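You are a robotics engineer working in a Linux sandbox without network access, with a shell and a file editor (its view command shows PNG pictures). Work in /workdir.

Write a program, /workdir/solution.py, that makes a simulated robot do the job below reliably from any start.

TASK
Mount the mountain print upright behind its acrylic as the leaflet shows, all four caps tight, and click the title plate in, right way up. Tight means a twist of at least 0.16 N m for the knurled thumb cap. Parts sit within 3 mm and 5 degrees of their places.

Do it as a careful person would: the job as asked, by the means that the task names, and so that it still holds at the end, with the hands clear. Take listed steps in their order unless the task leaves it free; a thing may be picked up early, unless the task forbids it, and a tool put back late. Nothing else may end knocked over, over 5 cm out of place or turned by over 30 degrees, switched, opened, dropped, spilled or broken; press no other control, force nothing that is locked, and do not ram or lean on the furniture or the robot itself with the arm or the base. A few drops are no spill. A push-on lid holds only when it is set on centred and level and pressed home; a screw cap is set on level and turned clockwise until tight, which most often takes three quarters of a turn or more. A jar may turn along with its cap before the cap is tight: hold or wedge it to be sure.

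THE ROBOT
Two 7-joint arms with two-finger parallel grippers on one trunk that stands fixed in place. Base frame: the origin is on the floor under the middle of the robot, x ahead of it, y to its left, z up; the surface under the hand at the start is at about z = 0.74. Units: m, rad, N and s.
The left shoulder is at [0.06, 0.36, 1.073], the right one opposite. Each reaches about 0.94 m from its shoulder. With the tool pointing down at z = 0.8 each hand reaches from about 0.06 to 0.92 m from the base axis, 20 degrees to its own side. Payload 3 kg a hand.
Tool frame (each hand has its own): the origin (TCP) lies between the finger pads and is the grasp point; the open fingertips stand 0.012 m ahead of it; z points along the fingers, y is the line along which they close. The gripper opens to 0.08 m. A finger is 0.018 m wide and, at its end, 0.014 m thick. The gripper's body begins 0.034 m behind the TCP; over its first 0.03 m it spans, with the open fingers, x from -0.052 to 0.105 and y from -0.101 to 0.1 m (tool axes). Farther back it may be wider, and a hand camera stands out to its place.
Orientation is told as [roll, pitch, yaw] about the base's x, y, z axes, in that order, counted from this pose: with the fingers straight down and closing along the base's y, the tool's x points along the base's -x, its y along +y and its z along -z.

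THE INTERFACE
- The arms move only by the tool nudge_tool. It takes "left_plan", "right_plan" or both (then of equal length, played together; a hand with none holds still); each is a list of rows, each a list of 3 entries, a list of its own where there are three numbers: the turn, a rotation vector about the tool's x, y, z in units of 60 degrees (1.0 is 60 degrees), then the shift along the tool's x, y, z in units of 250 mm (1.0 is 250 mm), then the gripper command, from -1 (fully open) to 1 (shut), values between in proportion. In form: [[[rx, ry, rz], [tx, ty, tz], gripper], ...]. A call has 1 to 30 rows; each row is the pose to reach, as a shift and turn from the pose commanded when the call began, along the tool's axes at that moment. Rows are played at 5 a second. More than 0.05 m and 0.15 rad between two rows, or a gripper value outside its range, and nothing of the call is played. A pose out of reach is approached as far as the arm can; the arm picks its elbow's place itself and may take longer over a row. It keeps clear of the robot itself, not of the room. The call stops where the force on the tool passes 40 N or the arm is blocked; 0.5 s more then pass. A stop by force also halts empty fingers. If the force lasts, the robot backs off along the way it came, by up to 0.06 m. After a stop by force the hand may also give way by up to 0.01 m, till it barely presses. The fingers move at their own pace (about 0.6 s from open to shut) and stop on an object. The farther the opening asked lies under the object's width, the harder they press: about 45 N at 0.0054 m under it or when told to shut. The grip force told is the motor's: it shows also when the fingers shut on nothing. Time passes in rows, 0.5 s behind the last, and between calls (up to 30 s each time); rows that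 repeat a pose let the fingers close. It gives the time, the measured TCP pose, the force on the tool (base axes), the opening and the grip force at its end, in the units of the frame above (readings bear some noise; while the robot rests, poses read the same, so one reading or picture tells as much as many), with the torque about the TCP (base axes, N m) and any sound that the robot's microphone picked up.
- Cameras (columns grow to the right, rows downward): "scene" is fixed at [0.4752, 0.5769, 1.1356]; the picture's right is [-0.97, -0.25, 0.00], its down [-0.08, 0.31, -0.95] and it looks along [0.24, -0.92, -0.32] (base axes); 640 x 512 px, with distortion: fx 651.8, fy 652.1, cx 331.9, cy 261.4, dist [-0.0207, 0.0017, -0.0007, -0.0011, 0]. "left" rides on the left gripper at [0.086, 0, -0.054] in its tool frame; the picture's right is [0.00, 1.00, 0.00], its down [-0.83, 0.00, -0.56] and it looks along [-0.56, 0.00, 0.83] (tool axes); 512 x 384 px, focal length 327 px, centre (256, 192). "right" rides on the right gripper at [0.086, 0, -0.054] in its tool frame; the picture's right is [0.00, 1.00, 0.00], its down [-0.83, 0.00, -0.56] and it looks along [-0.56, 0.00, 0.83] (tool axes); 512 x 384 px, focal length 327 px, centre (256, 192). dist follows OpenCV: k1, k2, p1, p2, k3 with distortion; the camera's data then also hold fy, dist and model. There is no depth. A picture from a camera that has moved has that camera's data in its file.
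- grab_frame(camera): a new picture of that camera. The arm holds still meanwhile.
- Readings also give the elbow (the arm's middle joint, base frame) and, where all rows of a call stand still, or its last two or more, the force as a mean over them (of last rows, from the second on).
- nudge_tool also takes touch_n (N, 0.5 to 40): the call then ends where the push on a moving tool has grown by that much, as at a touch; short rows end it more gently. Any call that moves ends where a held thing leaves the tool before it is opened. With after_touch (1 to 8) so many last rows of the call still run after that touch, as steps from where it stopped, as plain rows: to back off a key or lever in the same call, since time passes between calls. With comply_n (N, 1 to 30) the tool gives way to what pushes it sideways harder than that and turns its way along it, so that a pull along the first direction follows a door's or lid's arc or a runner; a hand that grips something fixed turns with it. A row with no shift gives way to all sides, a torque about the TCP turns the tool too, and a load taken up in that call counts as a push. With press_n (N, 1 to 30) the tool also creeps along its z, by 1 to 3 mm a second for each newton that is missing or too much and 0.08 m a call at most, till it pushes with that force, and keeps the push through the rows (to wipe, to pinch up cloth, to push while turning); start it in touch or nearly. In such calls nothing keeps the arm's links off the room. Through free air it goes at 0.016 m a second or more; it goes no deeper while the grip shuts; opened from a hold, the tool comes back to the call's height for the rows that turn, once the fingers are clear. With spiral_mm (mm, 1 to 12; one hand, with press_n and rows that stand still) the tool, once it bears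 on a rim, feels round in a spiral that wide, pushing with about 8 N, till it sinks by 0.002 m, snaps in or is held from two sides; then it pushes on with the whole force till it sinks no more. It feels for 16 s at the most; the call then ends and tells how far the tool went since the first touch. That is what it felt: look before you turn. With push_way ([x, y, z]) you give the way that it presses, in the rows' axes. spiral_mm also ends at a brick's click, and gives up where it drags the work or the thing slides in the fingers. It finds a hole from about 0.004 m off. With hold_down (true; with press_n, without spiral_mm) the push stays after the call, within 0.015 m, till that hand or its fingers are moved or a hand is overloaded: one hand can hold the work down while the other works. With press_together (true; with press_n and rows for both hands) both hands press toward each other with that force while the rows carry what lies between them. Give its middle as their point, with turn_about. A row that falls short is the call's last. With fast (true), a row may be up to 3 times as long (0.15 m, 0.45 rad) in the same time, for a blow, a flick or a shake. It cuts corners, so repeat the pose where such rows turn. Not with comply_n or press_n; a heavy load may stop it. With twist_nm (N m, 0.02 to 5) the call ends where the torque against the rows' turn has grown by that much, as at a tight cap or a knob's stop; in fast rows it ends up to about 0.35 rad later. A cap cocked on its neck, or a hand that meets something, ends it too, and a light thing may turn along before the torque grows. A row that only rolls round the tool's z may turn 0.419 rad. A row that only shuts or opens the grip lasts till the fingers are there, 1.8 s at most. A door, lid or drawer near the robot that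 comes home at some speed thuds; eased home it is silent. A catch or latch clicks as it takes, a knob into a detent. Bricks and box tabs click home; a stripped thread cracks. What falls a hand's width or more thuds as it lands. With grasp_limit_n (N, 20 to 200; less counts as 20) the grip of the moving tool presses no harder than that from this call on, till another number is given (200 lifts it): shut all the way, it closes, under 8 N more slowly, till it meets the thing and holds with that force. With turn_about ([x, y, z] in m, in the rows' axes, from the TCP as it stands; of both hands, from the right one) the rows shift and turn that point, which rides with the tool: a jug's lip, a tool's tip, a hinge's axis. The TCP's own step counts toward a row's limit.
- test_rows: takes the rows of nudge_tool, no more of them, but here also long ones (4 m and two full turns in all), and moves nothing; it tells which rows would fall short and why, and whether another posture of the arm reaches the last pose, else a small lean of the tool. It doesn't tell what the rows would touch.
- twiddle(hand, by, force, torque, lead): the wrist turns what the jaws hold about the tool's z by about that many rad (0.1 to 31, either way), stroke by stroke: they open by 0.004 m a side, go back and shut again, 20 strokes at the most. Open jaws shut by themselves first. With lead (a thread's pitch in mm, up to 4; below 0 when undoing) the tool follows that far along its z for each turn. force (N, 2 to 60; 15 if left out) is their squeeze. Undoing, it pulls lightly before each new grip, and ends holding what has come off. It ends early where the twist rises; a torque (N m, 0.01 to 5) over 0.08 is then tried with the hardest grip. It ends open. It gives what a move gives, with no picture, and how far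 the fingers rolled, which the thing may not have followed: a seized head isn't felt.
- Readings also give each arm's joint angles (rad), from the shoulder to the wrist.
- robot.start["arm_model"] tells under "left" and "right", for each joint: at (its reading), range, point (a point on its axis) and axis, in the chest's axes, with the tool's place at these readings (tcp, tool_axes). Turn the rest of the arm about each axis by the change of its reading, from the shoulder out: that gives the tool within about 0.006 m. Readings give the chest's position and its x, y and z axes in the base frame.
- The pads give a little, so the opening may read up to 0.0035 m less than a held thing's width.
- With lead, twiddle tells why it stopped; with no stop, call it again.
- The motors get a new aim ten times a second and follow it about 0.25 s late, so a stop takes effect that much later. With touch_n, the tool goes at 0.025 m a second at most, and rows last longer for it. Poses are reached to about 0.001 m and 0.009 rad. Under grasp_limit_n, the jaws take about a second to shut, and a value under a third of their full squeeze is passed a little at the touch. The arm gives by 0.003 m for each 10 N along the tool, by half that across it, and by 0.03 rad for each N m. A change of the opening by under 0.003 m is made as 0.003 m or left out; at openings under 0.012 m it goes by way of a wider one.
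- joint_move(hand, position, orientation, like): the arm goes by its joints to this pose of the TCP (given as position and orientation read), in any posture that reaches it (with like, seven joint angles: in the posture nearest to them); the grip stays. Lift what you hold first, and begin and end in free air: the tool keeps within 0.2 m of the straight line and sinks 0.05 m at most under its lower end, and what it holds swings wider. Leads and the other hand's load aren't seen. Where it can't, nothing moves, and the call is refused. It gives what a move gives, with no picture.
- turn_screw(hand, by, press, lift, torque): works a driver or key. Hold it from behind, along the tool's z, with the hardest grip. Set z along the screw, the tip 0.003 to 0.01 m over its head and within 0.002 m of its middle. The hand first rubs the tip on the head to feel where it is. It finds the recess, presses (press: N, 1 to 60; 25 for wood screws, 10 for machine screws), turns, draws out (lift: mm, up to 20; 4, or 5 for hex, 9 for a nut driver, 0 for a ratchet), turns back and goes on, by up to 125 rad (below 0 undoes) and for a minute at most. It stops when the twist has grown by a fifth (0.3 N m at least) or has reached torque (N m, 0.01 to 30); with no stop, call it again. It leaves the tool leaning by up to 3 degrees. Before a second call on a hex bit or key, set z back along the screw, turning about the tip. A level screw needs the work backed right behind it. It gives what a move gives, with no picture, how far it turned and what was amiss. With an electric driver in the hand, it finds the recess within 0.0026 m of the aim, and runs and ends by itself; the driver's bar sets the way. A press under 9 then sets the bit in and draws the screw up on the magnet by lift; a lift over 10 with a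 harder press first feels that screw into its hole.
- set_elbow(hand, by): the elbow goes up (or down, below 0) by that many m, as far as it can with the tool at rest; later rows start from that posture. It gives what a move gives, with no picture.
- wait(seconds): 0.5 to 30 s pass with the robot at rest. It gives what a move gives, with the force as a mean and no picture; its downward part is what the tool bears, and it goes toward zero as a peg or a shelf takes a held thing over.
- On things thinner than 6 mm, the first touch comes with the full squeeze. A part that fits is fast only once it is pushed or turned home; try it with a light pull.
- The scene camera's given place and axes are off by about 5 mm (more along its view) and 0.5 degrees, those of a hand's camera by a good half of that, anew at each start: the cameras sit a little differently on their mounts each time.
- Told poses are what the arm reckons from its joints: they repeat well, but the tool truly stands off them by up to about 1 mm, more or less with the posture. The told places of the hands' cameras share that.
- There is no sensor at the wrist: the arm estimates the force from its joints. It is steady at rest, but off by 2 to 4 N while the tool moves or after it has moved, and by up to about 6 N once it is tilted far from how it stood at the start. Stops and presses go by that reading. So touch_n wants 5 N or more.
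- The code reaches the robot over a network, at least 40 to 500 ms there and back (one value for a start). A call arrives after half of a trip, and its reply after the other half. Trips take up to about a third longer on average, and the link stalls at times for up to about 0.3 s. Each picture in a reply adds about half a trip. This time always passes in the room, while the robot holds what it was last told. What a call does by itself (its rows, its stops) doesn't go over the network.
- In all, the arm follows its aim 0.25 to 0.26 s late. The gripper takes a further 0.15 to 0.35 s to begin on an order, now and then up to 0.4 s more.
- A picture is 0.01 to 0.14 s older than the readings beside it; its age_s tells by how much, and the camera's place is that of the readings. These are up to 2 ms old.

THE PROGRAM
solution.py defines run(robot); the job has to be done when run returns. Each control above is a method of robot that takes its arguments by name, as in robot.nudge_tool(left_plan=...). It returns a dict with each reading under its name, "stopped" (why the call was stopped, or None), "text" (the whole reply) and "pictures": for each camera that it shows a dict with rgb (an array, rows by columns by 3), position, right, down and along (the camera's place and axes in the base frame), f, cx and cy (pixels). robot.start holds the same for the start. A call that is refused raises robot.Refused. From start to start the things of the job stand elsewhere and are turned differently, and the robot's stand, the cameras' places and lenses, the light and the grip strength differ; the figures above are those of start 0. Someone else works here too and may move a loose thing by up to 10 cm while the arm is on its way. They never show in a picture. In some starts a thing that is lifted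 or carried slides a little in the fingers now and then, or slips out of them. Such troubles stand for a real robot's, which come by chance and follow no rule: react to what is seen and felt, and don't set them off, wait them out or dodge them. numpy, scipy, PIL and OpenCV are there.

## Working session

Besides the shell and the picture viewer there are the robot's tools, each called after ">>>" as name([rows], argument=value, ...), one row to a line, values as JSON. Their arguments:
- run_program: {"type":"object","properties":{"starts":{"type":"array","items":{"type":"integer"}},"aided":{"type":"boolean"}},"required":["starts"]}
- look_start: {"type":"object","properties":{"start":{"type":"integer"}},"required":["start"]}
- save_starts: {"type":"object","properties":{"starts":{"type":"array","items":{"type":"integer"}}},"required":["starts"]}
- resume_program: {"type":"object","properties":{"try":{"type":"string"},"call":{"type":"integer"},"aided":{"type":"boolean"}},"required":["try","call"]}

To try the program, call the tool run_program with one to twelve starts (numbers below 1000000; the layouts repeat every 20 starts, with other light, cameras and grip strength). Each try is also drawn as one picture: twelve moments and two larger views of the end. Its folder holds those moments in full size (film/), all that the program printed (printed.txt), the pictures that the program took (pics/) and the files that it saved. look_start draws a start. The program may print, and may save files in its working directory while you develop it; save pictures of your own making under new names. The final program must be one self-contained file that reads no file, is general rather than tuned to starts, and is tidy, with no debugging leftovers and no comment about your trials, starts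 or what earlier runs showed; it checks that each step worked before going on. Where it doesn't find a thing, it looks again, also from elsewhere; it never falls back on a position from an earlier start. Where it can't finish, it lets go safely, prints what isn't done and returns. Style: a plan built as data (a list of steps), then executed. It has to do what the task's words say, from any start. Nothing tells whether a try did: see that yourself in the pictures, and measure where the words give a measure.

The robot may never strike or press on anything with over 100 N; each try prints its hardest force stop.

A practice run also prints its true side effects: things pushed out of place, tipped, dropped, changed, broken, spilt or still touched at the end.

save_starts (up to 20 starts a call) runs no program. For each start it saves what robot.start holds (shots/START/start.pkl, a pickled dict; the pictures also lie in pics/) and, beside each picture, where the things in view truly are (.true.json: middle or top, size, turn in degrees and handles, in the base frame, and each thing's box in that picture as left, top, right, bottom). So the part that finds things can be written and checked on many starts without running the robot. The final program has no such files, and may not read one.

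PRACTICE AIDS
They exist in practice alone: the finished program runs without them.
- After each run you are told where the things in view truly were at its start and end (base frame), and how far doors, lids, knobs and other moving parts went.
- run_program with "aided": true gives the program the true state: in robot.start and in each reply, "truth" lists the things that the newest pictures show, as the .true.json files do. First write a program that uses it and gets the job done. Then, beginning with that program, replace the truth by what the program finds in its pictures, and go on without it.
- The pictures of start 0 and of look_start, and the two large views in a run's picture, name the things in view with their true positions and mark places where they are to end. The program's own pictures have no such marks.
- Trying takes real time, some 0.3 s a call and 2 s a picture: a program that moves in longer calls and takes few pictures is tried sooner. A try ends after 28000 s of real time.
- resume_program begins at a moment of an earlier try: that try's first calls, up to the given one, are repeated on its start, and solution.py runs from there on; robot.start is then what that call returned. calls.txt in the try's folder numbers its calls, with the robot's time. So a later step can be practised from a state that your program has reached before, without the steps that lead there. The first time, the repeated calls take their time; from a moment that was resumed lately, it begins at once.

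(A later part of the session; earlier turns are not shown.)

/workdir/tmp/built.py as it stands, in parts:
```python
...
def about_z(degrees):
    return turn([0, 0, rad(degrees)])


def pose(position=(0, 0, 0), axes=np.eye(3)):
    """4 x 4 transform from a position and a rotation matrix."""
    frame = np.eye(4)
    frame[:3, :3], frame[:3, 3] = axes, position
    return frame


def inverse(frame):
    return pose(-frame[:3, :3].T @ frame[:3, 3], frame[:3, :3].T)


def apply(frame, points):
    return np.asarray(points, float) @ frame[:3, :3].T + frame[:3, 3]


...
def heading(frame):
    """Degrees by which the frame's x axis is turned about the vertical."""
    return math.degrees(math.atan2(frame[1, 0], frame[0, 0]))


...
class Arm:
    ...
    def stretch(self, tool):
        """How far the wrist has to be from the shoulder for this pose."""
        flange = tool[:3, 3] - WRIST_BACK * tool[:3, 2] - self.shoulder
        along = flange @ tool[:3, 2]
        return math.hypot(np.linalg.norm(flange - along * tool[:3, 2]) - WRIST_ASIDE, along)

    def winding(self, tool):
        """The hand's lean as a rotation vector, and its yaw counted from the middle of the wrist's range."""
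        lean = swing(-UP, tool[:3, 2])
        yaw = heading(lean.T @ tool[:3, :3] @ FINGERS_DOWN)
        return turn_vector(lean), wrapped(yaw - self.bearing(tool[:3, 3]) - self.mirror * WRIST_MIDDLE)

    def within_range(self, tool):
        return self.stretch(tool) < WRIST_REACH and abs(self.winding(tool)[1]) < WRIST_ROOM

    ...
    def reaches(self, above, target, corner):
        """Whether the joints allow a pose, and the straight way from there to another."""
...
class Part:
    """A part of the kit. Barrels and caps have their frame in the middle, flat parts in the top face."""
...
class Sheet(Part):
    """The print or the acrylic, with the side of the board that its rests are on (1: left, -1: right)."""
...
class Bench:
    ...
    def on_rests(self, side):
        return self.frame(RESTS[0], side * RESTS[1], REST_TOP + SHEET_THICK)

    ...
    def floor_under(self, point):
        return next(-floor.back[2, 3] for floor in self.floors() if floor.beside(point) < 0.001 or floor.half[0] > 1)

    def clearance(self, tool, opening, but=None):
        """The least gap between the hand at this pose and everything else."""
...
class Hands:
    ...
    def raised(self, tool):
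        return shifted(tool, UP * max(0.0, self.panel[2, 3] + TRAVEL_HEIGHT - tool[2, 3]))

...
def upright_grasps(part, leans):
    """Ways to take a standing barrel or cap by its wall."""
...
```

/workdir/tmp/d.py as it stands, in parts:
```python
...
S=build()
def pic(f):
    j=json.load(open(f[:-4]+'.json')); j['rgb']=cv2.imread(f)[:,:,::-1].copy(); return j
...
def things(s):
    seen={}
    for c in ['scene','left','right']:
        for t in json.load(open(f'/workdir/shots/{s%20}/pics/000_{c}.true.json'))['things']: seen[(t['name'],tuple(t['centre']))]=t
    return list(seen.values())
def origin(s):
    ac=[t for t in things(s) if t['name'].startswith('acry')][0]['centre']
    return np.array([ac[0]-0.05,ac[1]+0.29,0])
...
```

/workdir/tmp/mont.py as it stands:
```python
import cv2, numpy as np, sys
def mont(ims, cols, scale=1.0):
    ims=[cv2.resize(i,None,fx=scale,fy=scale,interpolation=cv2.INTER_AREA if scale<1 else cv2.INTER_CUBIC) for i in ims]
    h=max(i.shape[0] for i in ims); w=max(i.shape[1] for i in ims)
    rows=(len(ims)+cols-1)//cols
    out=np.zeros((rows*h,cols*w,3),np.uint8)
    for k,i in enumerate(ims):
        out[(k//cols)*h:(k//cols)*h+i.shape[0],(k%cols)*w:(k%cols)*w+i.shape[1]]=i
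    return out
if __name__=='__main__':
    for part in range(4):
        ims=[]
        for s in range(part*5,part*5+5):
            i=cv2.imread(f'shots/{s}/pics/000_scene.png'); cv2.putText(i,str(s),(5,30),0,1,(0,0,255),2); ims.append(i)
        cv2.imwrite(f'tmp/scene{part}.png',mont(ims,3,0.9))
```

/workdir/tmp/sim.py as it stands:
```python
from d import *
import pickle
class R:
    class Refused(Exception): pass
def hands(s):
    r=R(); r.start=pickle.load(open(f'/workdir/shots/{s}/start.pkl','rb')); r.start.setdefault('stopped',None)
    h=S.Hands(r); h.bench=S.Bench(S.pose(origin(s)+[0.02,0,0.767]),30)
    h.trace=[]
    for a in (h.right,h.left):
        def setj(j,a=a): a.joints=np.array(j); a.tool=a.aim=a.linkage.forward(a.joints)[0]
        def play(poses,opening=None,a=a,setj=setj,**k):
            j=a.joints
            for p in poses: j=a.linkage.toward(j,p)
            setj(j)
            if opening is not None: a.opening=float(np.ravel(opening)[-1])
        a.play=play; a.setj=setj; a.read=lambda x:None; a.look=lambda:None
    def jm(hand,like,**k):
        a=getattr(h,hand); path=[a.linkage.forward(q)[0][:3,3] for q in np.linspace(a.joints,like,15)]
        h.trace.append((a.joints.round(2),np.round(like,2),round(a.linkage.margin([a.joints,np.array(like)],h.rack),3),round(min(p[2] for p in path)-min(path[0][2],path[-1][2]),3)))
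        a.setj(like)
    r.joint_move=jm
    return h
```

```bash
cd /workdir && export PYTHONPATH=$PYTHONPATH:tmp && cat > tmp/t2.py <<'EOF'
from sim import *
import time,sys
S.debug=lambda *a:None
def fill(h,s):
    b=h.bench
    for t in things(s):
        n=t['name']; c=np.array(t['centre'])
        if 'cap' in n: b.loose.append(S.Part('cap',S.pose(c)))
        if 'title' in n: b.loose.append(S.Part('title',S.pose(c+[0,0,0.008],S.about_z(t['yaw']+90))))
        if 'barrel' in n:
            floor=b.floor_under(c)
            if c[2]-floor>0.0095: b.loose.append(S.Part('barrel',S.pose(c)))
            else:
                a=np.array([np.cos(np.radians(t['yaw'])),np.sin(np.radians(t['yaw'])),0])
                b.loose.append(S.Part('barrel',S.pose(c,np.c_[S.UP,np.cross(a,S.UP),a])))
    for kind,side in (('print',1),('acrylic',-1)):
        b.loose.append(S.Sheet(kind,b.on_rests(side),side))
if __name__=='__main__':
  for s in (16,17,18):
    h=hands(s); fill(h,s); b=h.bench
    for p in b.loose:
        if p.kind!='barrel': continue
        loc=S.apply(S.inverse(b.panel),p.point)
        if loc[0]<0.05: continue
        print(s,loc,p.upright)
        for arm in (h.right,h.left):
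            h.arm=arm
            for price,tool in S.upright_grasps(p,(-50,-40,-30,-20,-10,0,10,20,30,40,50,60)):
                if not arm.within_range(tool): continue
                room=b.clearance(tool,0.026,p)
                if room>-0.002:
                    lean,w=arm.winding(tool)
                    print('   ',arm.side,round(price,1),'yaw',round(S.heading(tool@S.pose(axes=S.FINGERS_DOWN))),np.degrees(lean).round(),'room',round(room*1000,1),'stretch',round(arm.stretch(tool),3),arm.reaches(h.raised(tool),tool,h.rack))
EOF
python3 tmp/t2.py > tmp/o.txt; wc -l tmp/o.txt; grep -v False tmp/o.txt | awk '{ if ($1=="right"||$1=="left") {n[$1]++; if(n[$1]<14) print} else {print; delete n}}'
```

```text
39 tmp/o.txt
16 [ 0.128  0.264 -0.008] True
    right 2.0 yaw -180 [  0. -30.   0.] room -0.1 stretch 0.691 True
    right 2.8 yaw -180 [  0. -30.   0.] room -0.1 stretch 0.694 True
    right 2.8 yaw -180 [  0. -30.   0.] room -0.1 stretch 0.689 True
    right 2.8 yaw -165 [  8. -29.   0.] room -0.4 stretch 0.69 True
    right 2.8 yaw 165 [ -8. -29.   0.] room -0.4 stretch 0.703 True
17 [ 0.104  0.14  -0.008] True
    right 2.1 yaw 135 [-14. -14.   0.] room -1.8 stretch 0.676 True
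    right 2.0 yaw 135 [-21. -21.   0.] room -1.4 stretch 0.667 True
    right 2.8 yaw 135 [-21. -21.   0.] room -0.9 stretch 0.665 True
    right 2.8 yaw 150 [-15. -26.   0.] room -1.8 stretch 0.648 True
18 [ 0.125  0.281 -0.008] True
    right 2.0 yaw -180 [  0. -30.   0.] room -0.1 stretch 0.695 True
    right 2.8 yaw -180 [  0. -30.   0.] room -0.1 stretch 0.698 True
    right 2.8 yaw -180 [  0. -30.   0.] room -0.1 stretch 0.692 True
18 [ 0.1    0.171 -0.008] True
    right 0.7 yaw -45 [-7. -7.  0.] room 1.1 stretch 0.695 True
    right 1.4 yaw -45 [-7. -7.  0.] room 1.0 stretch 0.694 True
    right 1.4 yaw -45 [-7. -7.  0.] room -1.0 stretch 0.697 True
    right 0.8 yaw -45 [0. 0. 0.] room -1.4 stretch 0.709 True
    right 0.7 yaw -30 [-5. -9.  0.] room -1.0 stretch 0.688 True
    right 1.4 yaw -30 [-5. -9.  0.] room 0.5 stretch 0.691 True
    right 0.0 yaw -30 [0. 0. 0.] room -0.4 stretch 0.711 True
    right 0.8 yaw -30 [0. 0. 0.] room -1.9 stretch 0.709 True
    right 0.8 yaw -30 [0. 0. 0.] room 0.2 stretch 0.713 True
    right 2.1 yaw 45 [ 14. -14.   0.] room -2.0 stretch 0.658 True
    right 0.8 yaw 135 [0. 0. 0.] room -2.0 stretch 0.709 True
    right 0.7 yaw 135 [-7. -7.  0.] room 1.1 stretch 0.695 True
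    right 1.4 yaw 135 [-7. -7.  0.] room -1.0 stretch 0.697 True
```

```bash
cd /workdir && export PYTHONPATH=$PYTHONPATH:tmp && python3 -c "
from d import *
for s in range(20):
    o=origin(s)
    for t in things(s):
        if not any(k in t['name'] for k in ('barrel','print','acry','cap','title','board','panel')): print(s,t['name'],np.array(t['centre'])-o-[0.02,0,0.767],t.get('size'),t.get('yaw'))
    print(s,o[:2],[tuple((np.array(t['centre'])-o-[0.02,0,0.767]).round(3).tolist()) for t in things(s) if 'barrel' in t['name']])
"; ls runs/040_start36 runs/040_start36/pics
```

```text
0 [ 0.755 -0.327] [(-0.034, 0.158, -0.008), (-0.112, 0.249, -0.008), (-0.066, 0.426, -0.008), (-0.005, 0.396, -0.008)]
1 [ 0.705 -0.327] [(-0.065, 0.333, -0.008), (-0.05, 0.147, -0.008), (-0.071, 0.204, -0.008), (0.045, 0.186, -0.008)]
2 [ 0.705 -0.327] [(-0.164, 0.365, -0.008), (0.004, 0.161, -0.008), (-0.196, 0.184, -0.017), (-0.059, 0.414, -0.008)]
3 [ 0.655 -0.327] [(-0.07, 0.181, -0.008), (0.124, 0.279, -0.008), (-0.156, 0.111, -0.008), (0.039, 0.397, -0.008)]
4 [ 0.705 -0.327] [(-0.023, 0.184, -0.008), (-0.06, 0.363, -0.008), (-0.16, 0.454, -0.019), (-0.094, 0.325, -0.008)]
5 [ 0.655 -0.377] [(-0.114, 0.16, -0.008), (-0.158, 0.331, -0.008), (-0.022, 0.444, -0.017), (-0.208, 0.348, -0.019)]
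6 [ 0.655 -0.377] [(-0.057, 0.352, -0.008), (0.035, 0.403, -0.008), (-0.103, 0.264, -0.008), (-0.146, 0.077, -0.008)]
7 [ 0.655 -0.327] [(-0.019, 0.148, -0.008), (-0.183, 0.228, -0.008), (-0.137, 0.134, -0.008), (-0.157, 0.411, -0.008)]
8 [ 0.655 -0.427] [(-0.21, 0.248, -0.019), (-0.072, 0.164, -0.008), (-0.199, 0.434, -0.017), (-0.086, 0.255, -0.008)]
9 [ 0.655 -0.377] [(-0.034, 0.166, -0.008), (-0.195, 0.235, -0.017), (-0.031, 0.413, -0.008), (-0.058, 0.328, -0.008)]
10 [ 0.655 -0.377] [(-0.179, 0.369, -0.008), (-0.057, 0.138, -0.008), (-0.061, 0.453, -0.019), (-0.183, -0.094, -0.008)]
11 [ 0.655 -0.377] [(-0.172, 0.38, -0.008), (-0.057, 0.312, -0.008), (-0.019, 0.166, -0.008), (-0.202, 0.124, -0.019)]
12 [ 0.755 -0.327] [(-0.062, 0.332, -0.008), (-0.092, 0.146, -0.008), (-0.023, 0.446, -0.019), (-0.141, 0.392, -0.008)]
13 [ 0.655 -0.327] [(-0.184, 0.149, -0.008), (-0.067, 0.184, -0.008), (-0.077, 0.141, -0.008), (0.032, 0.147, -0.008)]
14 [ 0.655 -0.327] [(-0.184, 0.394, -0.008), (-0.117, 0.179, -0.008), (0.127, 0.272, -0.008), (-0.074, 0.246, -0.008)]
15 [ 0.655 -0.377] [(-0.125, 0.3, -0.008), (0.009, 0.157, -0.008), (-0.095, 0.34, -0.008), (-0.139, 0.099, -0.008)]
16 [ 0.705 -0.327] [(-0.078, 0.223, -0.008), (-0.185, 0.443, -0.017), (-0.087, 0.442, -0.017), (0.128, 0.264, -0.008)]
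17 [ 0.705 -0.327] [(-0.105, 0.446, -0.019), (-0.077, 0.395, -0.008), (0.104, 0.14, -0.008), (-0.159, 0.363, -0.008)]
18 [ 0.705 -0.327] [(0.125, 0.281, -0.008), (-0.199, 0.231, -0.017), (-0.182, 0.38, -0.008), (0.1, 0.171, -0.008)]
19 [ 0.755 -0.327] [(-0.02, 0.414, -0.008), (-0.151, 0.346, -0.008), (-0.147, 0.394, -0.008), (-0.017, 0.177, -0.008)]
runs/040_start36:
calls.txt
film
film.png
joints.txt
log.txt
pics
printed.txt
solution.py

runs/040_start36/pics:
000_left.json
000_left.png
000_right.json
000_right.png
000_scene.json
000_scene.png
006_right.json
006_right.png
010_right.json
010_right.png
013_right.json
013_right.png
017_right.json
017_right.png
022_right.json
022_right.png
025_right.json
025_right.png
036_right.json
036_right.png
038_left.json
038_left.png
041_left.json
041_left.png
043_left.json
043_left.png
048_right.json
048_right.png
052_right.json
052_right.png
056_right.json
056_right.png
059_right.json
059_right.png
063_right.json
063_right.png
066_right.json
066_right.png
070_right.json
070_right.png
074_right.json
074_right.png
079_right.json
079_right.png
```

```bash
cd /workdir && export PYTHONPATH=$PYTHONPATH:tmp && python3 -c "
import cv2,numpy as np
a=[cv2.imread(f'runs/040_start{s}/pics/000_scene.png') for s in (36,37)]
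b=[cv2.imread(f'runs/040_start{s}/pics/{n}_right.png') for s,n in ((36,'070'),(36,'079'))]
b=[cv2.resize(x[::-1,::-1],(640,480)) for x in b]
cv2.imwrite('tmp/a.png',np.vstack([np.hstack(a),np.hstack(b)]))
"
```

```text
(no output)
```

View /workdir/tmp/a.png

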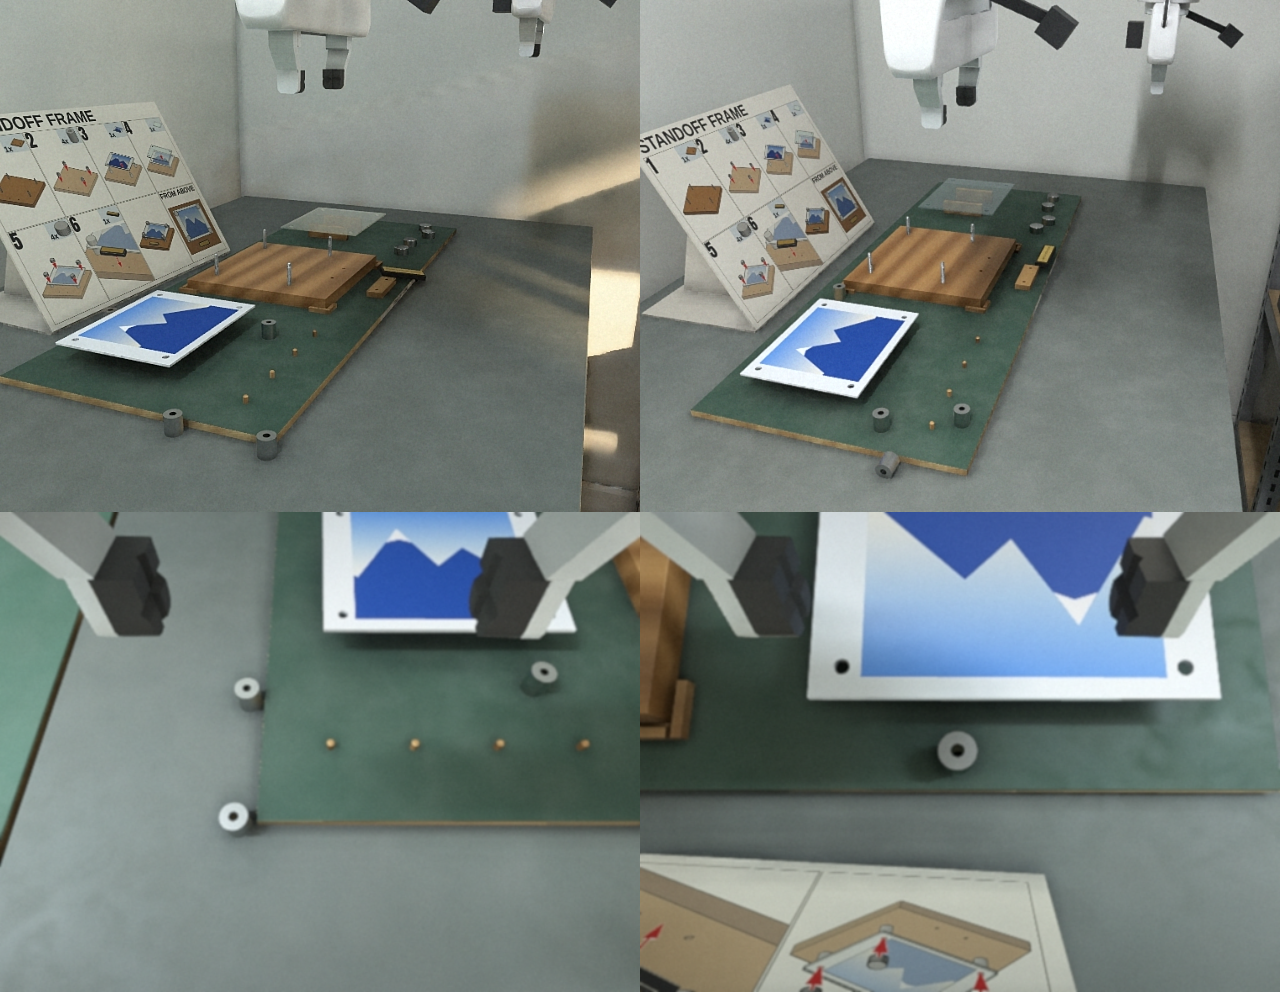

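```bash
cd /workdir && export PYTHONPATH=$PYTHONPATH:tmp && cat > tmp/t3.py <<'EOF'
from d import *
ims=[]
for s in range(20):
    f=f'/workdir/shots/{s}/pics/000_scene.png'; p=pic(f)
    R=np.array([p['right'],p['down'],p['along']]).T; eye=np.array(p['position'])
    K=np.array([[p.get('fx',p.get('f')),0,p['cx']],[0,p['fy'],p['cy']],[0,0,1]]); D=np.array(p['dist'],float)
    P=origin(s)+[0.02,0,0.767]
    xs=np.arange(0.30,0.05,-0.002); ys=np.arange(0.45,-0.45,-0.002)
    G=np.stack(np.broadcast_arrays(xs[:,None],ys[None,:],-0.027),-1)+P
    c=(G-eye)@R
    px=cv2.projectPoints(c.reshape(-1,3),np.zeros(3),np.zeros(3),K,D)[0].reshape(len(xs),len(ys),2).astype(np.float32)
    im=cv2.remap(p['rgb'][:,:,::-1],px[...,0],px[...,1],cv2.INTER_LINEAR).copy()
    for x,col in ((0.145,(0,255,0)),(0.165,(0,0,255)),(0.205,(255,0,0))):
        r=int((0.30-x)/0.002); im[r,::4]=col
    cv2.putText(im,str(s),(2,14),0,0.5,(0,255,255),1); ims.append(im)
cv2.imwrite('tmp/a.png',np.vstack([np.hstack(ims[i:i+3]+[ims[0]*0]*(3-len(ims[i:i+3]))) for i in range(0,20,3)]))
EOF
python3 tmp/t3.py; grep -l -i leaflet shots/*/pics/*.true.json | head -3; grep -i -h leaflet -A8 $(grep -l -i leaflet shots/*/pics/*.true.json | head -1) | head -30
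```

```text
(no output)
```

View /workdir/tmp/a.png

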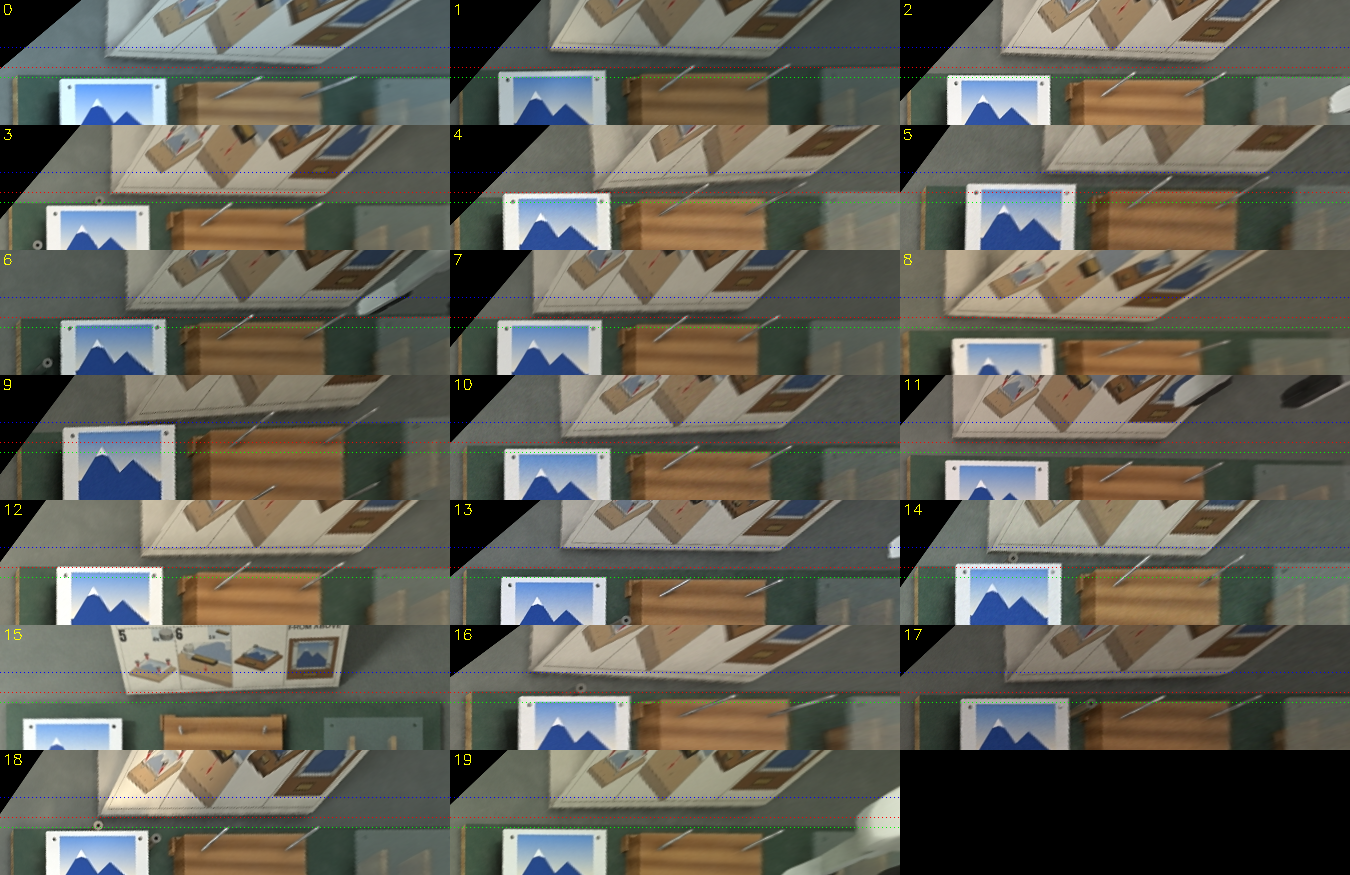

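```bash
cd /workdir && grep -n "keep_out\|obstacles(" src/*.py; cat tmp/ed.py; nproc; cat src/k_sheets.py src/l_title.py
```

```text
src/f_bench.py:120:    def keep_out(self):
src/f_bench.py:127:    def obstacles(self, but=None):
src/f_bench.py:128:        return self.solids(but) + self.keep_out()
src/f_bench.py:148:        return min([floors + 0.002] + [np.min(block.gaps(points) - extra) for block in self.obstacles(but)])
src/f_bench.py:153:        return any(block.gaps(ray).min() < margin for block in self.obstacles(but) + [self.plinth])
src/g_finders.py:88:    others = bench.jig() + bench.keep_out() + [part.block() for part in standing + bench.mounted + bench.loose if part.upright]
src/i_parts.py:77:    blocks = bench.obstacles(part)
src/i_parts.py:180:    blocks = bench.obstacles() + [bench.plinth]
def sub(f,a,b):
    p='/workdir/src/'+f; s=open(p).read(); assert s.count(a)>=1,(f,a); open(p,'w').write(s.replace(a,b))
def between(f,a,b,new):
    p='/workdir/src/'+f; s=open(p).read(); i=s.index(a); j=s.index(b,i+1) if b else len(s); open(p,'w').write(s[:i]+new+s[j:])
2
# ---------------------------------------------------------------------------
# The print and the acrylic. The hand's body is too wide to come in level, so
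# the pads take the near edge at a slant and roll flat as the edge rises.
# ---------------------------------------------------------------------------
BITE, SKEW = 0.013, 25
RAISED_TILT, CARRY_TILT, THREADING_TILT, PARTING_TILT = 36, 25, 20, 35
HOLE_X = STUDS[0][0] - SHEET_SEAT[0]


class Pinch:
    """A hold on a sheet's near edge, at some distance from its middle and with the fingers turned by skew."""

    def __init__(self, along, skew):
        self.along, self.skew = along, skew

    def opening(self, wedge):
        """The opening at which pads that stand at a wedge angle to the sheet both touch it."""
        depth = BITE * math.cos(rad(self.skew)) + 0.0085 * abs(math.sin(rad(self.skew)))
        return (SHEET_THICK + depth * math.sin(rad(wedge))) / math.cos(rad(wedge))

    def tool(self, sheet, wedge, opening=None):
        """The pose that has the sheet's edge on the lower pad."""
        opening = self.opening(wedge) if opening is None else opening
        pads = about_y(wedge)
        axes = pads @ about_z(self.skew) @ about_y(-90) @ about_z(-math.copysign(90, self.skew)) @ FINGERS_DOWN
        edge = np.array([-SHEET_HALF[0], self.along, -SHEET_THICK])
        return sheet @ pose(edge + pads[:, 2] * opening / 2 + axes[:, 2] * (BITE - FINGER_TIP), axes)


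class SheetLoad(Load):
    def __init__(self, part, pinch):
        super().__init__(part.kind, inverse(pinch.tool(np.eye(4), 0)), SHEET_THICK)
        self.part, self.pinch = part, pinch


def tipped(sheet, hinge, degrees):
    """A sheet with its near edge raised about a line across it."""
    line = np.array([hinge, 0, -SHEET_THICK / 2])
    return sheet @ pose(line, about_y(degrees)) @ pose(-line)


def locate_sheet(hands, part):
    """Find a loose sheet on its rests or, failing that, wherever it has got to. None if it can only be over the studs."""
    bench = hands.bench
    frame = find_sheet(hands.survey_view(RESTS[0], part.side * RESTS[1]), bench.on_rests(part.side))
    if frame is not None:
        return frame
    for x, y in ((0.03, 0.29), (0.03, 0.14), (0.03, 0.0), (0.0, 0.40), (-0.06, 0.22)):
        guess = find_fallen_sheet(bench, hands.survey_view(x, part.side * y), part, (x, part.side * y))
        if guess is None:
            continue
        views = [hands.look_at(guess[:3, 3] + bench.panel[:3, :2] @ aside, 0.26, part) for aside in ((-0.03, -0.06), (-0.03, 0.06))]
        views = [view for view in views if view is not None]
        frame, share = fit_sheet(views, guess) if views else (None, 0)
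        debug('confirmed', round(share, 2))
        if share > 0.5 and not over_studs(bench, frame):
            return frame
    return None


def rolling(bench, part, pinch, wedge):
    """Poses that raise a sheet's near edge while the pads roll flat, slowly enough for the fingers to keep it tight."""
    points = apply(part.frame, UNDERSIDE)
    gaps = points[:, 2] - bench.heights(points, part)
    hinge = max(UNDERSIDE[gaps < gaps.min() + 0.003, 0].max() + 0.003, 0.02)
    rise = max(0.0, RAISED_TILT + math.degrees(math.asin(part.frame[2, 0])))
    wedges, poses = [wedge], []
    while wedges[-1] > 0:
        wedges.append(max(0.0, wedges[-1] - 0.0006 / (pinch.opening(wedges[-1]) - pinch.opening(wedges[-1] - 1))))
    for left in wedges:
        sheet = tipped(part.frame, hinge, rise * (1 - left / wedge))
        sunk = np.max(points[:, 2] - gaps - apply(sheet, UNDERSIDE)[:, 2]) + gaps.min()
        poses.append(pinch.tool(shifted(sheet, UP * max(0.0, sunk)), left))
    return poses


def choose_pinch(hands, part):
    """The flattest pinch that the hand has room for. Gives it with its wedge angle and the pose to come in from."""
    arm, bench = hands.arm, hands.bench
    options = [(wedge / 4 + abs(along) / 0.02 + 2 * (side == part.side), Pinch(along, side * SKEW), wedge)
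               for wedge in range(20, 73, 2) for along in (0, -0.02, 0.02, -0.04, 0.04) for side in (-1, 1)]
    for least_room in (0.0015, -0.001, -0.0035):
        for _, pinch, wedge in sorted(options, key=lambda option: option[0]):
            grasp, opening = pinch.tool(part.frame, wedge), pinch.opening(wedge) + 0.010
            before = shifted(grasp, -0.025 * part.frame[:3, 0])
            if (all(bench.clearance(tool, opening, part) > least_room for tool in arm.line(before, grasp, 0.008))
                    and arm.reaches(hands.raised(before), grasp, hands.rack)):
                return pinch, wedge, before
    raise NoRoom(f"there is no room to get under the edge of the {part.kind}")


def take_sheet(hands, part):
    arm = hands.arm
    pinch, wedge, before = choose_pinch(hands, part)
    hands.travel(shifted(before, UP * 0.03), pinch.opening(wedge) + 0.010)
    arm.move(before, step=0.01)
    arm.settle(before)
    if arm.move(pinch.tool(part.frame, wedge), step=0.005, touch_n=TOUCH + 3):
        raise Mishap(f"the fingers met something on the way to the {part.kind}")
    arm.grip(SHUT, grasp_limit_n=200)
    debug('shut', wedge, pinch.along, pinch.skew, arm.opening, pinch.opening(wedge))
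    if arm.opening < pinch.opening(wedge) / 2 or arm.play(rolling(hands.bench, part, pinch, wedge)):
        raise Mishap(f"the edge of the {part.kind} was not caught")
    arm.grip(SHUT)
    debug('raised', arm.opening, arm.force)
    hands.load = SheetLoad(part, pinch)
    check_load(hands)


def carry_sheet(hands, seat, hinge, tilt):
    """Bring the held sheet, tilted, to a little over a level frame."""
    arm = hands.arm
    hover = shifted(tipped(seat, hinge, tilt), UP * 0.016) @ inverse(hands.load.frame)
    high = shifted(hover, UP * (hands.panel[2, 3] + STUD_HEIGHT + 0.01 - seat[2, 3]))
    lifted = shifted(arm.tool, UP * max(0.0, high[2, 3] - arm.tool[2, 3]))
    across = hands.panel[:3, 1]
    arm.go(lifted, shifted(high, across * ((lifted - high)[:3, 3] @ across)), step=0.01, twist=0.05)
    arm.go(high, hover, step=0.02)
    check_load(hands)


def measure_sheet(hands):
    """See with the left camera how the sheet that hovers over the studs sits in the hand."""
    load, views = hands.load, hands.watch()
    frame, = sweep(views, [hands.arm.tool @ load.frame], sheet_outline, 0.015, 0.001, np.arange(-9, 9.1, 0.75))
    frame, share = fit(views, frame, [0.002, 0.002, 0.001, 0.01, 0.01, 0.02], sheet_outline, (4, 3, 2, 2), 1.2)
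    d = inverse(hands.arm.tool @ load.frame) @ frame
    debug('in hand', d[:3, 3] * 1000, np.degrees(turn_vector(d[:3, :3])), round(share, 2))
    if share < 0.5:
        raise Mishap(f"the {load.kind} does not sit properly in the fingers")
    load.frame = inverse(hands.arm.tool) @ frame


def lay_sheet(hands, seat, hinge, first_tilt, sink, last_drop):
    """Set the sheet's hinge line down just short of a level frame, then let the near edge sink on the lower finger.

    The sheet glides forward a little as the hand opens; studs catch in its far holes, and the hinge sinks along them.
    """
    arm, load = hands.arm, hands.load
    correction = inverse(load.pinch.tool(np.eye(4), 0) @ load.frame)
    span = hinge + SHEET_HALF[0]
    stages = np.linspace(0, 1, 17)
    edges = np.interp(stages, (0, 1), (span * math.sin(rad(first_tilt)), last_drop))
    openings = np.interp(stages, (0, 0.75), (SHEET_THICK, FULL_OPENING))
    slopes = np.interp(stages, (0.75, 1), (first_tilt, PARTING_TILT))
    shorts = np.interp(stages, (0, 0.75), (0.004, 0))
    poses = []
    for edge, opening, slope, short in zip(edges, openings, slopes, shorts):
        height = np.clip(edge - span * math.sin(rad(THREADING_TILT)), -sink, 0)
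        tilt = math.degrees(math.asin((edge - height) / span))
        sheet = tipped(seat @ pose((-short, 0, height)), hinge, tilt)
        poses.append(load.pinch.tool(sheet @ correction, slope - tilt, opening))
    debug('rooms', np.array([hands.bench.clearance(p, w, load.part) for p, w in zip(poses, openings)][::4]))
    arm.move(shifted(poses[0], UP * 0.006), step=0.005, twist=0.03)
    arm.settle(shifted(poses[0], UP * 0.006), 0.0002)
    arm.play([shifted(poses[0], UP * 0.003), poses[0]])
    hands.load, load.part.frame = None, seat
    arm.play(poses[2:], openings[2:])
    back = shifted(arm.tool, -0.025 * seat[:3, 0])
    arm.move(back, step=0.002)
    arm.move(shifted(back, UP * 0.05), step=0.01)


def put_sheet_back(hands):
    glide = 0.026
    seat = hands.bench.on_rests(hands.load.part.side) @ pose((-glide, 0, 0))
    carry_sheet(hands, seat, REST_HALF + glide, PARTING_TILT)
    lay_sheet(hands, seat, REST_HALF + glide, PARTING_TILT, 0.0, 0.024)


def square_up(hands, part, beyond):
    """Nudge a sheet that lies on the stud tips into line, edge by edge, with the sides of the open fingers."""
    arm, bench = hands.arm, hands.bench
    for bearing in (0, 90, 180, 270):
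        outward = bench.panel[:3, :3] @ about_z(bearing)[:, 0]
        edge = bench.point(*SHEET_SEAT, STUD_HEIGHT + SHEET_THICK) + outward * (SHEET_HALF[bearing % 180 // 90] - beyond)
        options = []
        for side in (1, -1):
            for lean in (0, 8, 16, 22):
                axes = hand_axes(heading(bench.panel) + bearing + 90 * (1 - side), -side * lean)
                options.append((lean / 15, pose(edge - axes @ [side * 0.009, 0, 0.005] + outward * 0.022, axes)))
        start = hands.choose(options, FULL_OPENING, part)
        if start is None:
            debug('no push', bearing)
            continue
        hands.travel(shifted(start, UP * 0.02), FULL_OPENING)
        if not arm.move(start, step=0.005, touch_n=TOUCH):
            arm.settle(start)
            arm.move(shifted(start, -0.022 * outward), step=0.0015, touch_n=TOUCH)
        arm.move(shifted(start, -0.015 * outward), shifted(start, UP * 0.03), step=0.01)


def mount_sheet(hands, kind, floor):
    bench = hands.bench
    part = bench.nearest(kind, bench.point(0, 0))
    on_tips = STUD_HEIGHT + SHEET_THICK / 2
    frame = locate_sheet(hands, part)
    part.frame = bench.frame(*SHEET_SEAT, on_tips) if frame is None else frame
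    hands.refresh_panel()
    if frame is not None:
        take_sheet(hands, part)
        carry_sheet(hands, bench.frame(*SHEET_SEAT, on_tips), HOLE_X, CARRY_TILT)
        measure_sheet(hands)
        lay_sheet(hands, bench.frame(*SHEET_SEAT, on_tips), HOLE_X, CARRY_TILT, on_tips - floor - SHEET_THICK, 0.012)
        hands.park(hands.left)
    seat = bench.frame(*SHEET_SEAT, floor + SHEET_THICK)
    for beyond in (0.0, 0.001, None):
        gap = hands.feel_height(seat, 0.028) - seat[2, 3]
        debug('   sheet gap', round(gap * 1000, 1))
        if abs(gap) < 0.0018:
            break
        if gap < 0 or beyond is None:
            raise Mishap(f"the {kind} is not down over the studs")
        square_up(hands, part, beyond)
    bench.loose.remove(part)
    bench.mounted.append(Part(kind, seat))


# ---------------------------------------------------------------------------
# The title plate
# ---------------------------------------------------------------------------
CLICK_PUSH = 30


def locate_title(hands):
    """The loose title plate with its full pose, from close views across it."""
    bench = hands.bench
    part = hands.locate("title", bench.point(*TITLE_SEAT))
    views = []
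    for turned in (0, 180, 90, -90):
        view = hands.look_at(part.point, 0.16, part, heading(part.frame) + turned)
        views += [view] if view is not None else []
        frame = fit_title(bench, views[-3:])
        if frame is not None:
            part.frame = frame
            debug('title at', apply(inverse(bench.panel), frame[:3, 3]), round(heading(frame)), round(angle_between(frame[:3, 2], UP)))
            return part
    raise Mishap("the title plate was not seen clearly")


def title_offset(bench, frame):
    """The title plate's height above its seat if its pins are over their holes the right way round, else None."""
    offset = inverse(bench.frame(*TITLE_SEAT, TITLE_HEIGHT)) @ frame
    in_line = np.linalg.norm(offset[:2, 3]) < 0.0025 and np.linalg.norm(turn_vector(offset[:3, :3])) < rad(6)
    return offset[2, 3] if in_line else None


def fetch_title(hands, part):
    """Take the title plate by its ends, which leaves the fingers room beside the sheets."""
    seat = hands.bench.frame(*TITLE_SEAT, TITLE_HEIGHT + 0.0013)

    def can_be_set_in(grasp):
        tool = seat @ inverse(part.frame) @ grasp
        return hands.arm.within_range(tool) and hands.bench.clearance(tool, FULL_OPENING, part) > 0.001

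    try:
        take(hands, part, [option for option in title_grasps(part, (0, 180)) if can_be_set_in(option[1])], 2 * TITLE_HALF[1])
    except NoRoom:
        try:
            take(hands, part, title_grasps(part, (0, 180)), 2 * TITLE_HALF[1])
        except NoRoom:
            take(hands, part, title_grasps(part, (90, -90)), 2 * TITLE_HALF[0])
        raise Mishap("the title plate has to be set down anew first") from None


def set_title_in(hands):
    """Lower the held plate's pins into their holes."""
    arm, load = hands.arm, hands.load
    target = hands.bench.frame(*TITLE_SEAT, TITLE_HEIGHT + 0.0013)
    hands.carry(shifted(target @ inverse(load.frame), UP * (TITLE_PINS + 0.012)))
    measure_load(hands, arm.look())
    tool = target @ inverse(load.frame)
    arm.move(shifted(tool, UP * (TITLE_PINS + 0.001)), twist=0.05)
    arm.settle(shifted(tool, UP * (TITLE_PINS + 0.001)), 0.0002)
    arm.move(tool, step=0.002, touch_n=TOUCH + 3)
    debug('   down', (arm.tool - tool)[:3, 3] * 1000, arm.force)
    if arm.tool[2, 3] - tool[2, 3] > TITLE_PINS - 0.0035:
        arm.play([arm.aim] * 3, press_n=8, spiral_mm=3, push_way=(arm.tool[:3, :3].T @ -UP).tolist())
        debug('   SPIRAL', (arm.tool - tool)[:3, 3] * 1000)
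    check_load(hands)
    if arm.tool[2, 3] - tool[2, 3] > TITLE_PINS - 0.0035:
        raise Mishap("the title plate's pins did not find their holes")
    let_go(hands)


def press_title(hands):
    """Push the plate home with the shut fingertips. Returns whether it was heard to snap in."""
    arm = hands.arm
    tips = pose(hands.bench.point(*TITLE_SEAT, TITLE_HEIGHT + FINGER_TIP), hand_axes(heading(hands.panel)))
    hands.travel(shifted(tips, UP * 0.014), SHUT)
    arm.move(shifted(tips, -UP * 0.003), step=0.002, touch_n=TOUCH)
    heard = arm.heard
    debug('   touch', (arm.tool - tips)[2, 3] * 1000, arm.heard)
    arm.play([arm.aim] * 12, press_n=CLICK_PUSH)
    heard += arm.heard
    debug('   press', (arm.tool - tips)[2, 3] * 1000, arm.force, arm.heard)
    arm.move(shifted(tips, UP * 0.014), step=0.005)
    return "snap" in heard


def mount_title(hands):
    bench = hands.bench
    hands.refresh_panel()
    part = locate_title(hands)
    if title_offset(bench, part.frame) is None:
        fetch_title(hands, part)
        set_title_in(hands)
    else:
        bench.loose.remove(part)
    snapped = press_title(hands)
    seat = bench.frame(*TITLE_SEAT, TITLE_HEIGHT)
    gap = hands.feel_height(seat) + LABEL_RISE - seat[2, 3]
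    bench.loose.append(Part("title", seat))
    offset = title_offset(bench, locate_title(hands).frame)
    debug('   title gap', gap * 1000, offset, snapped)
    if offset is None or gap > (0.0012 if snapped else 0.0004):
        raise Mishap("the title plate is not home")
```

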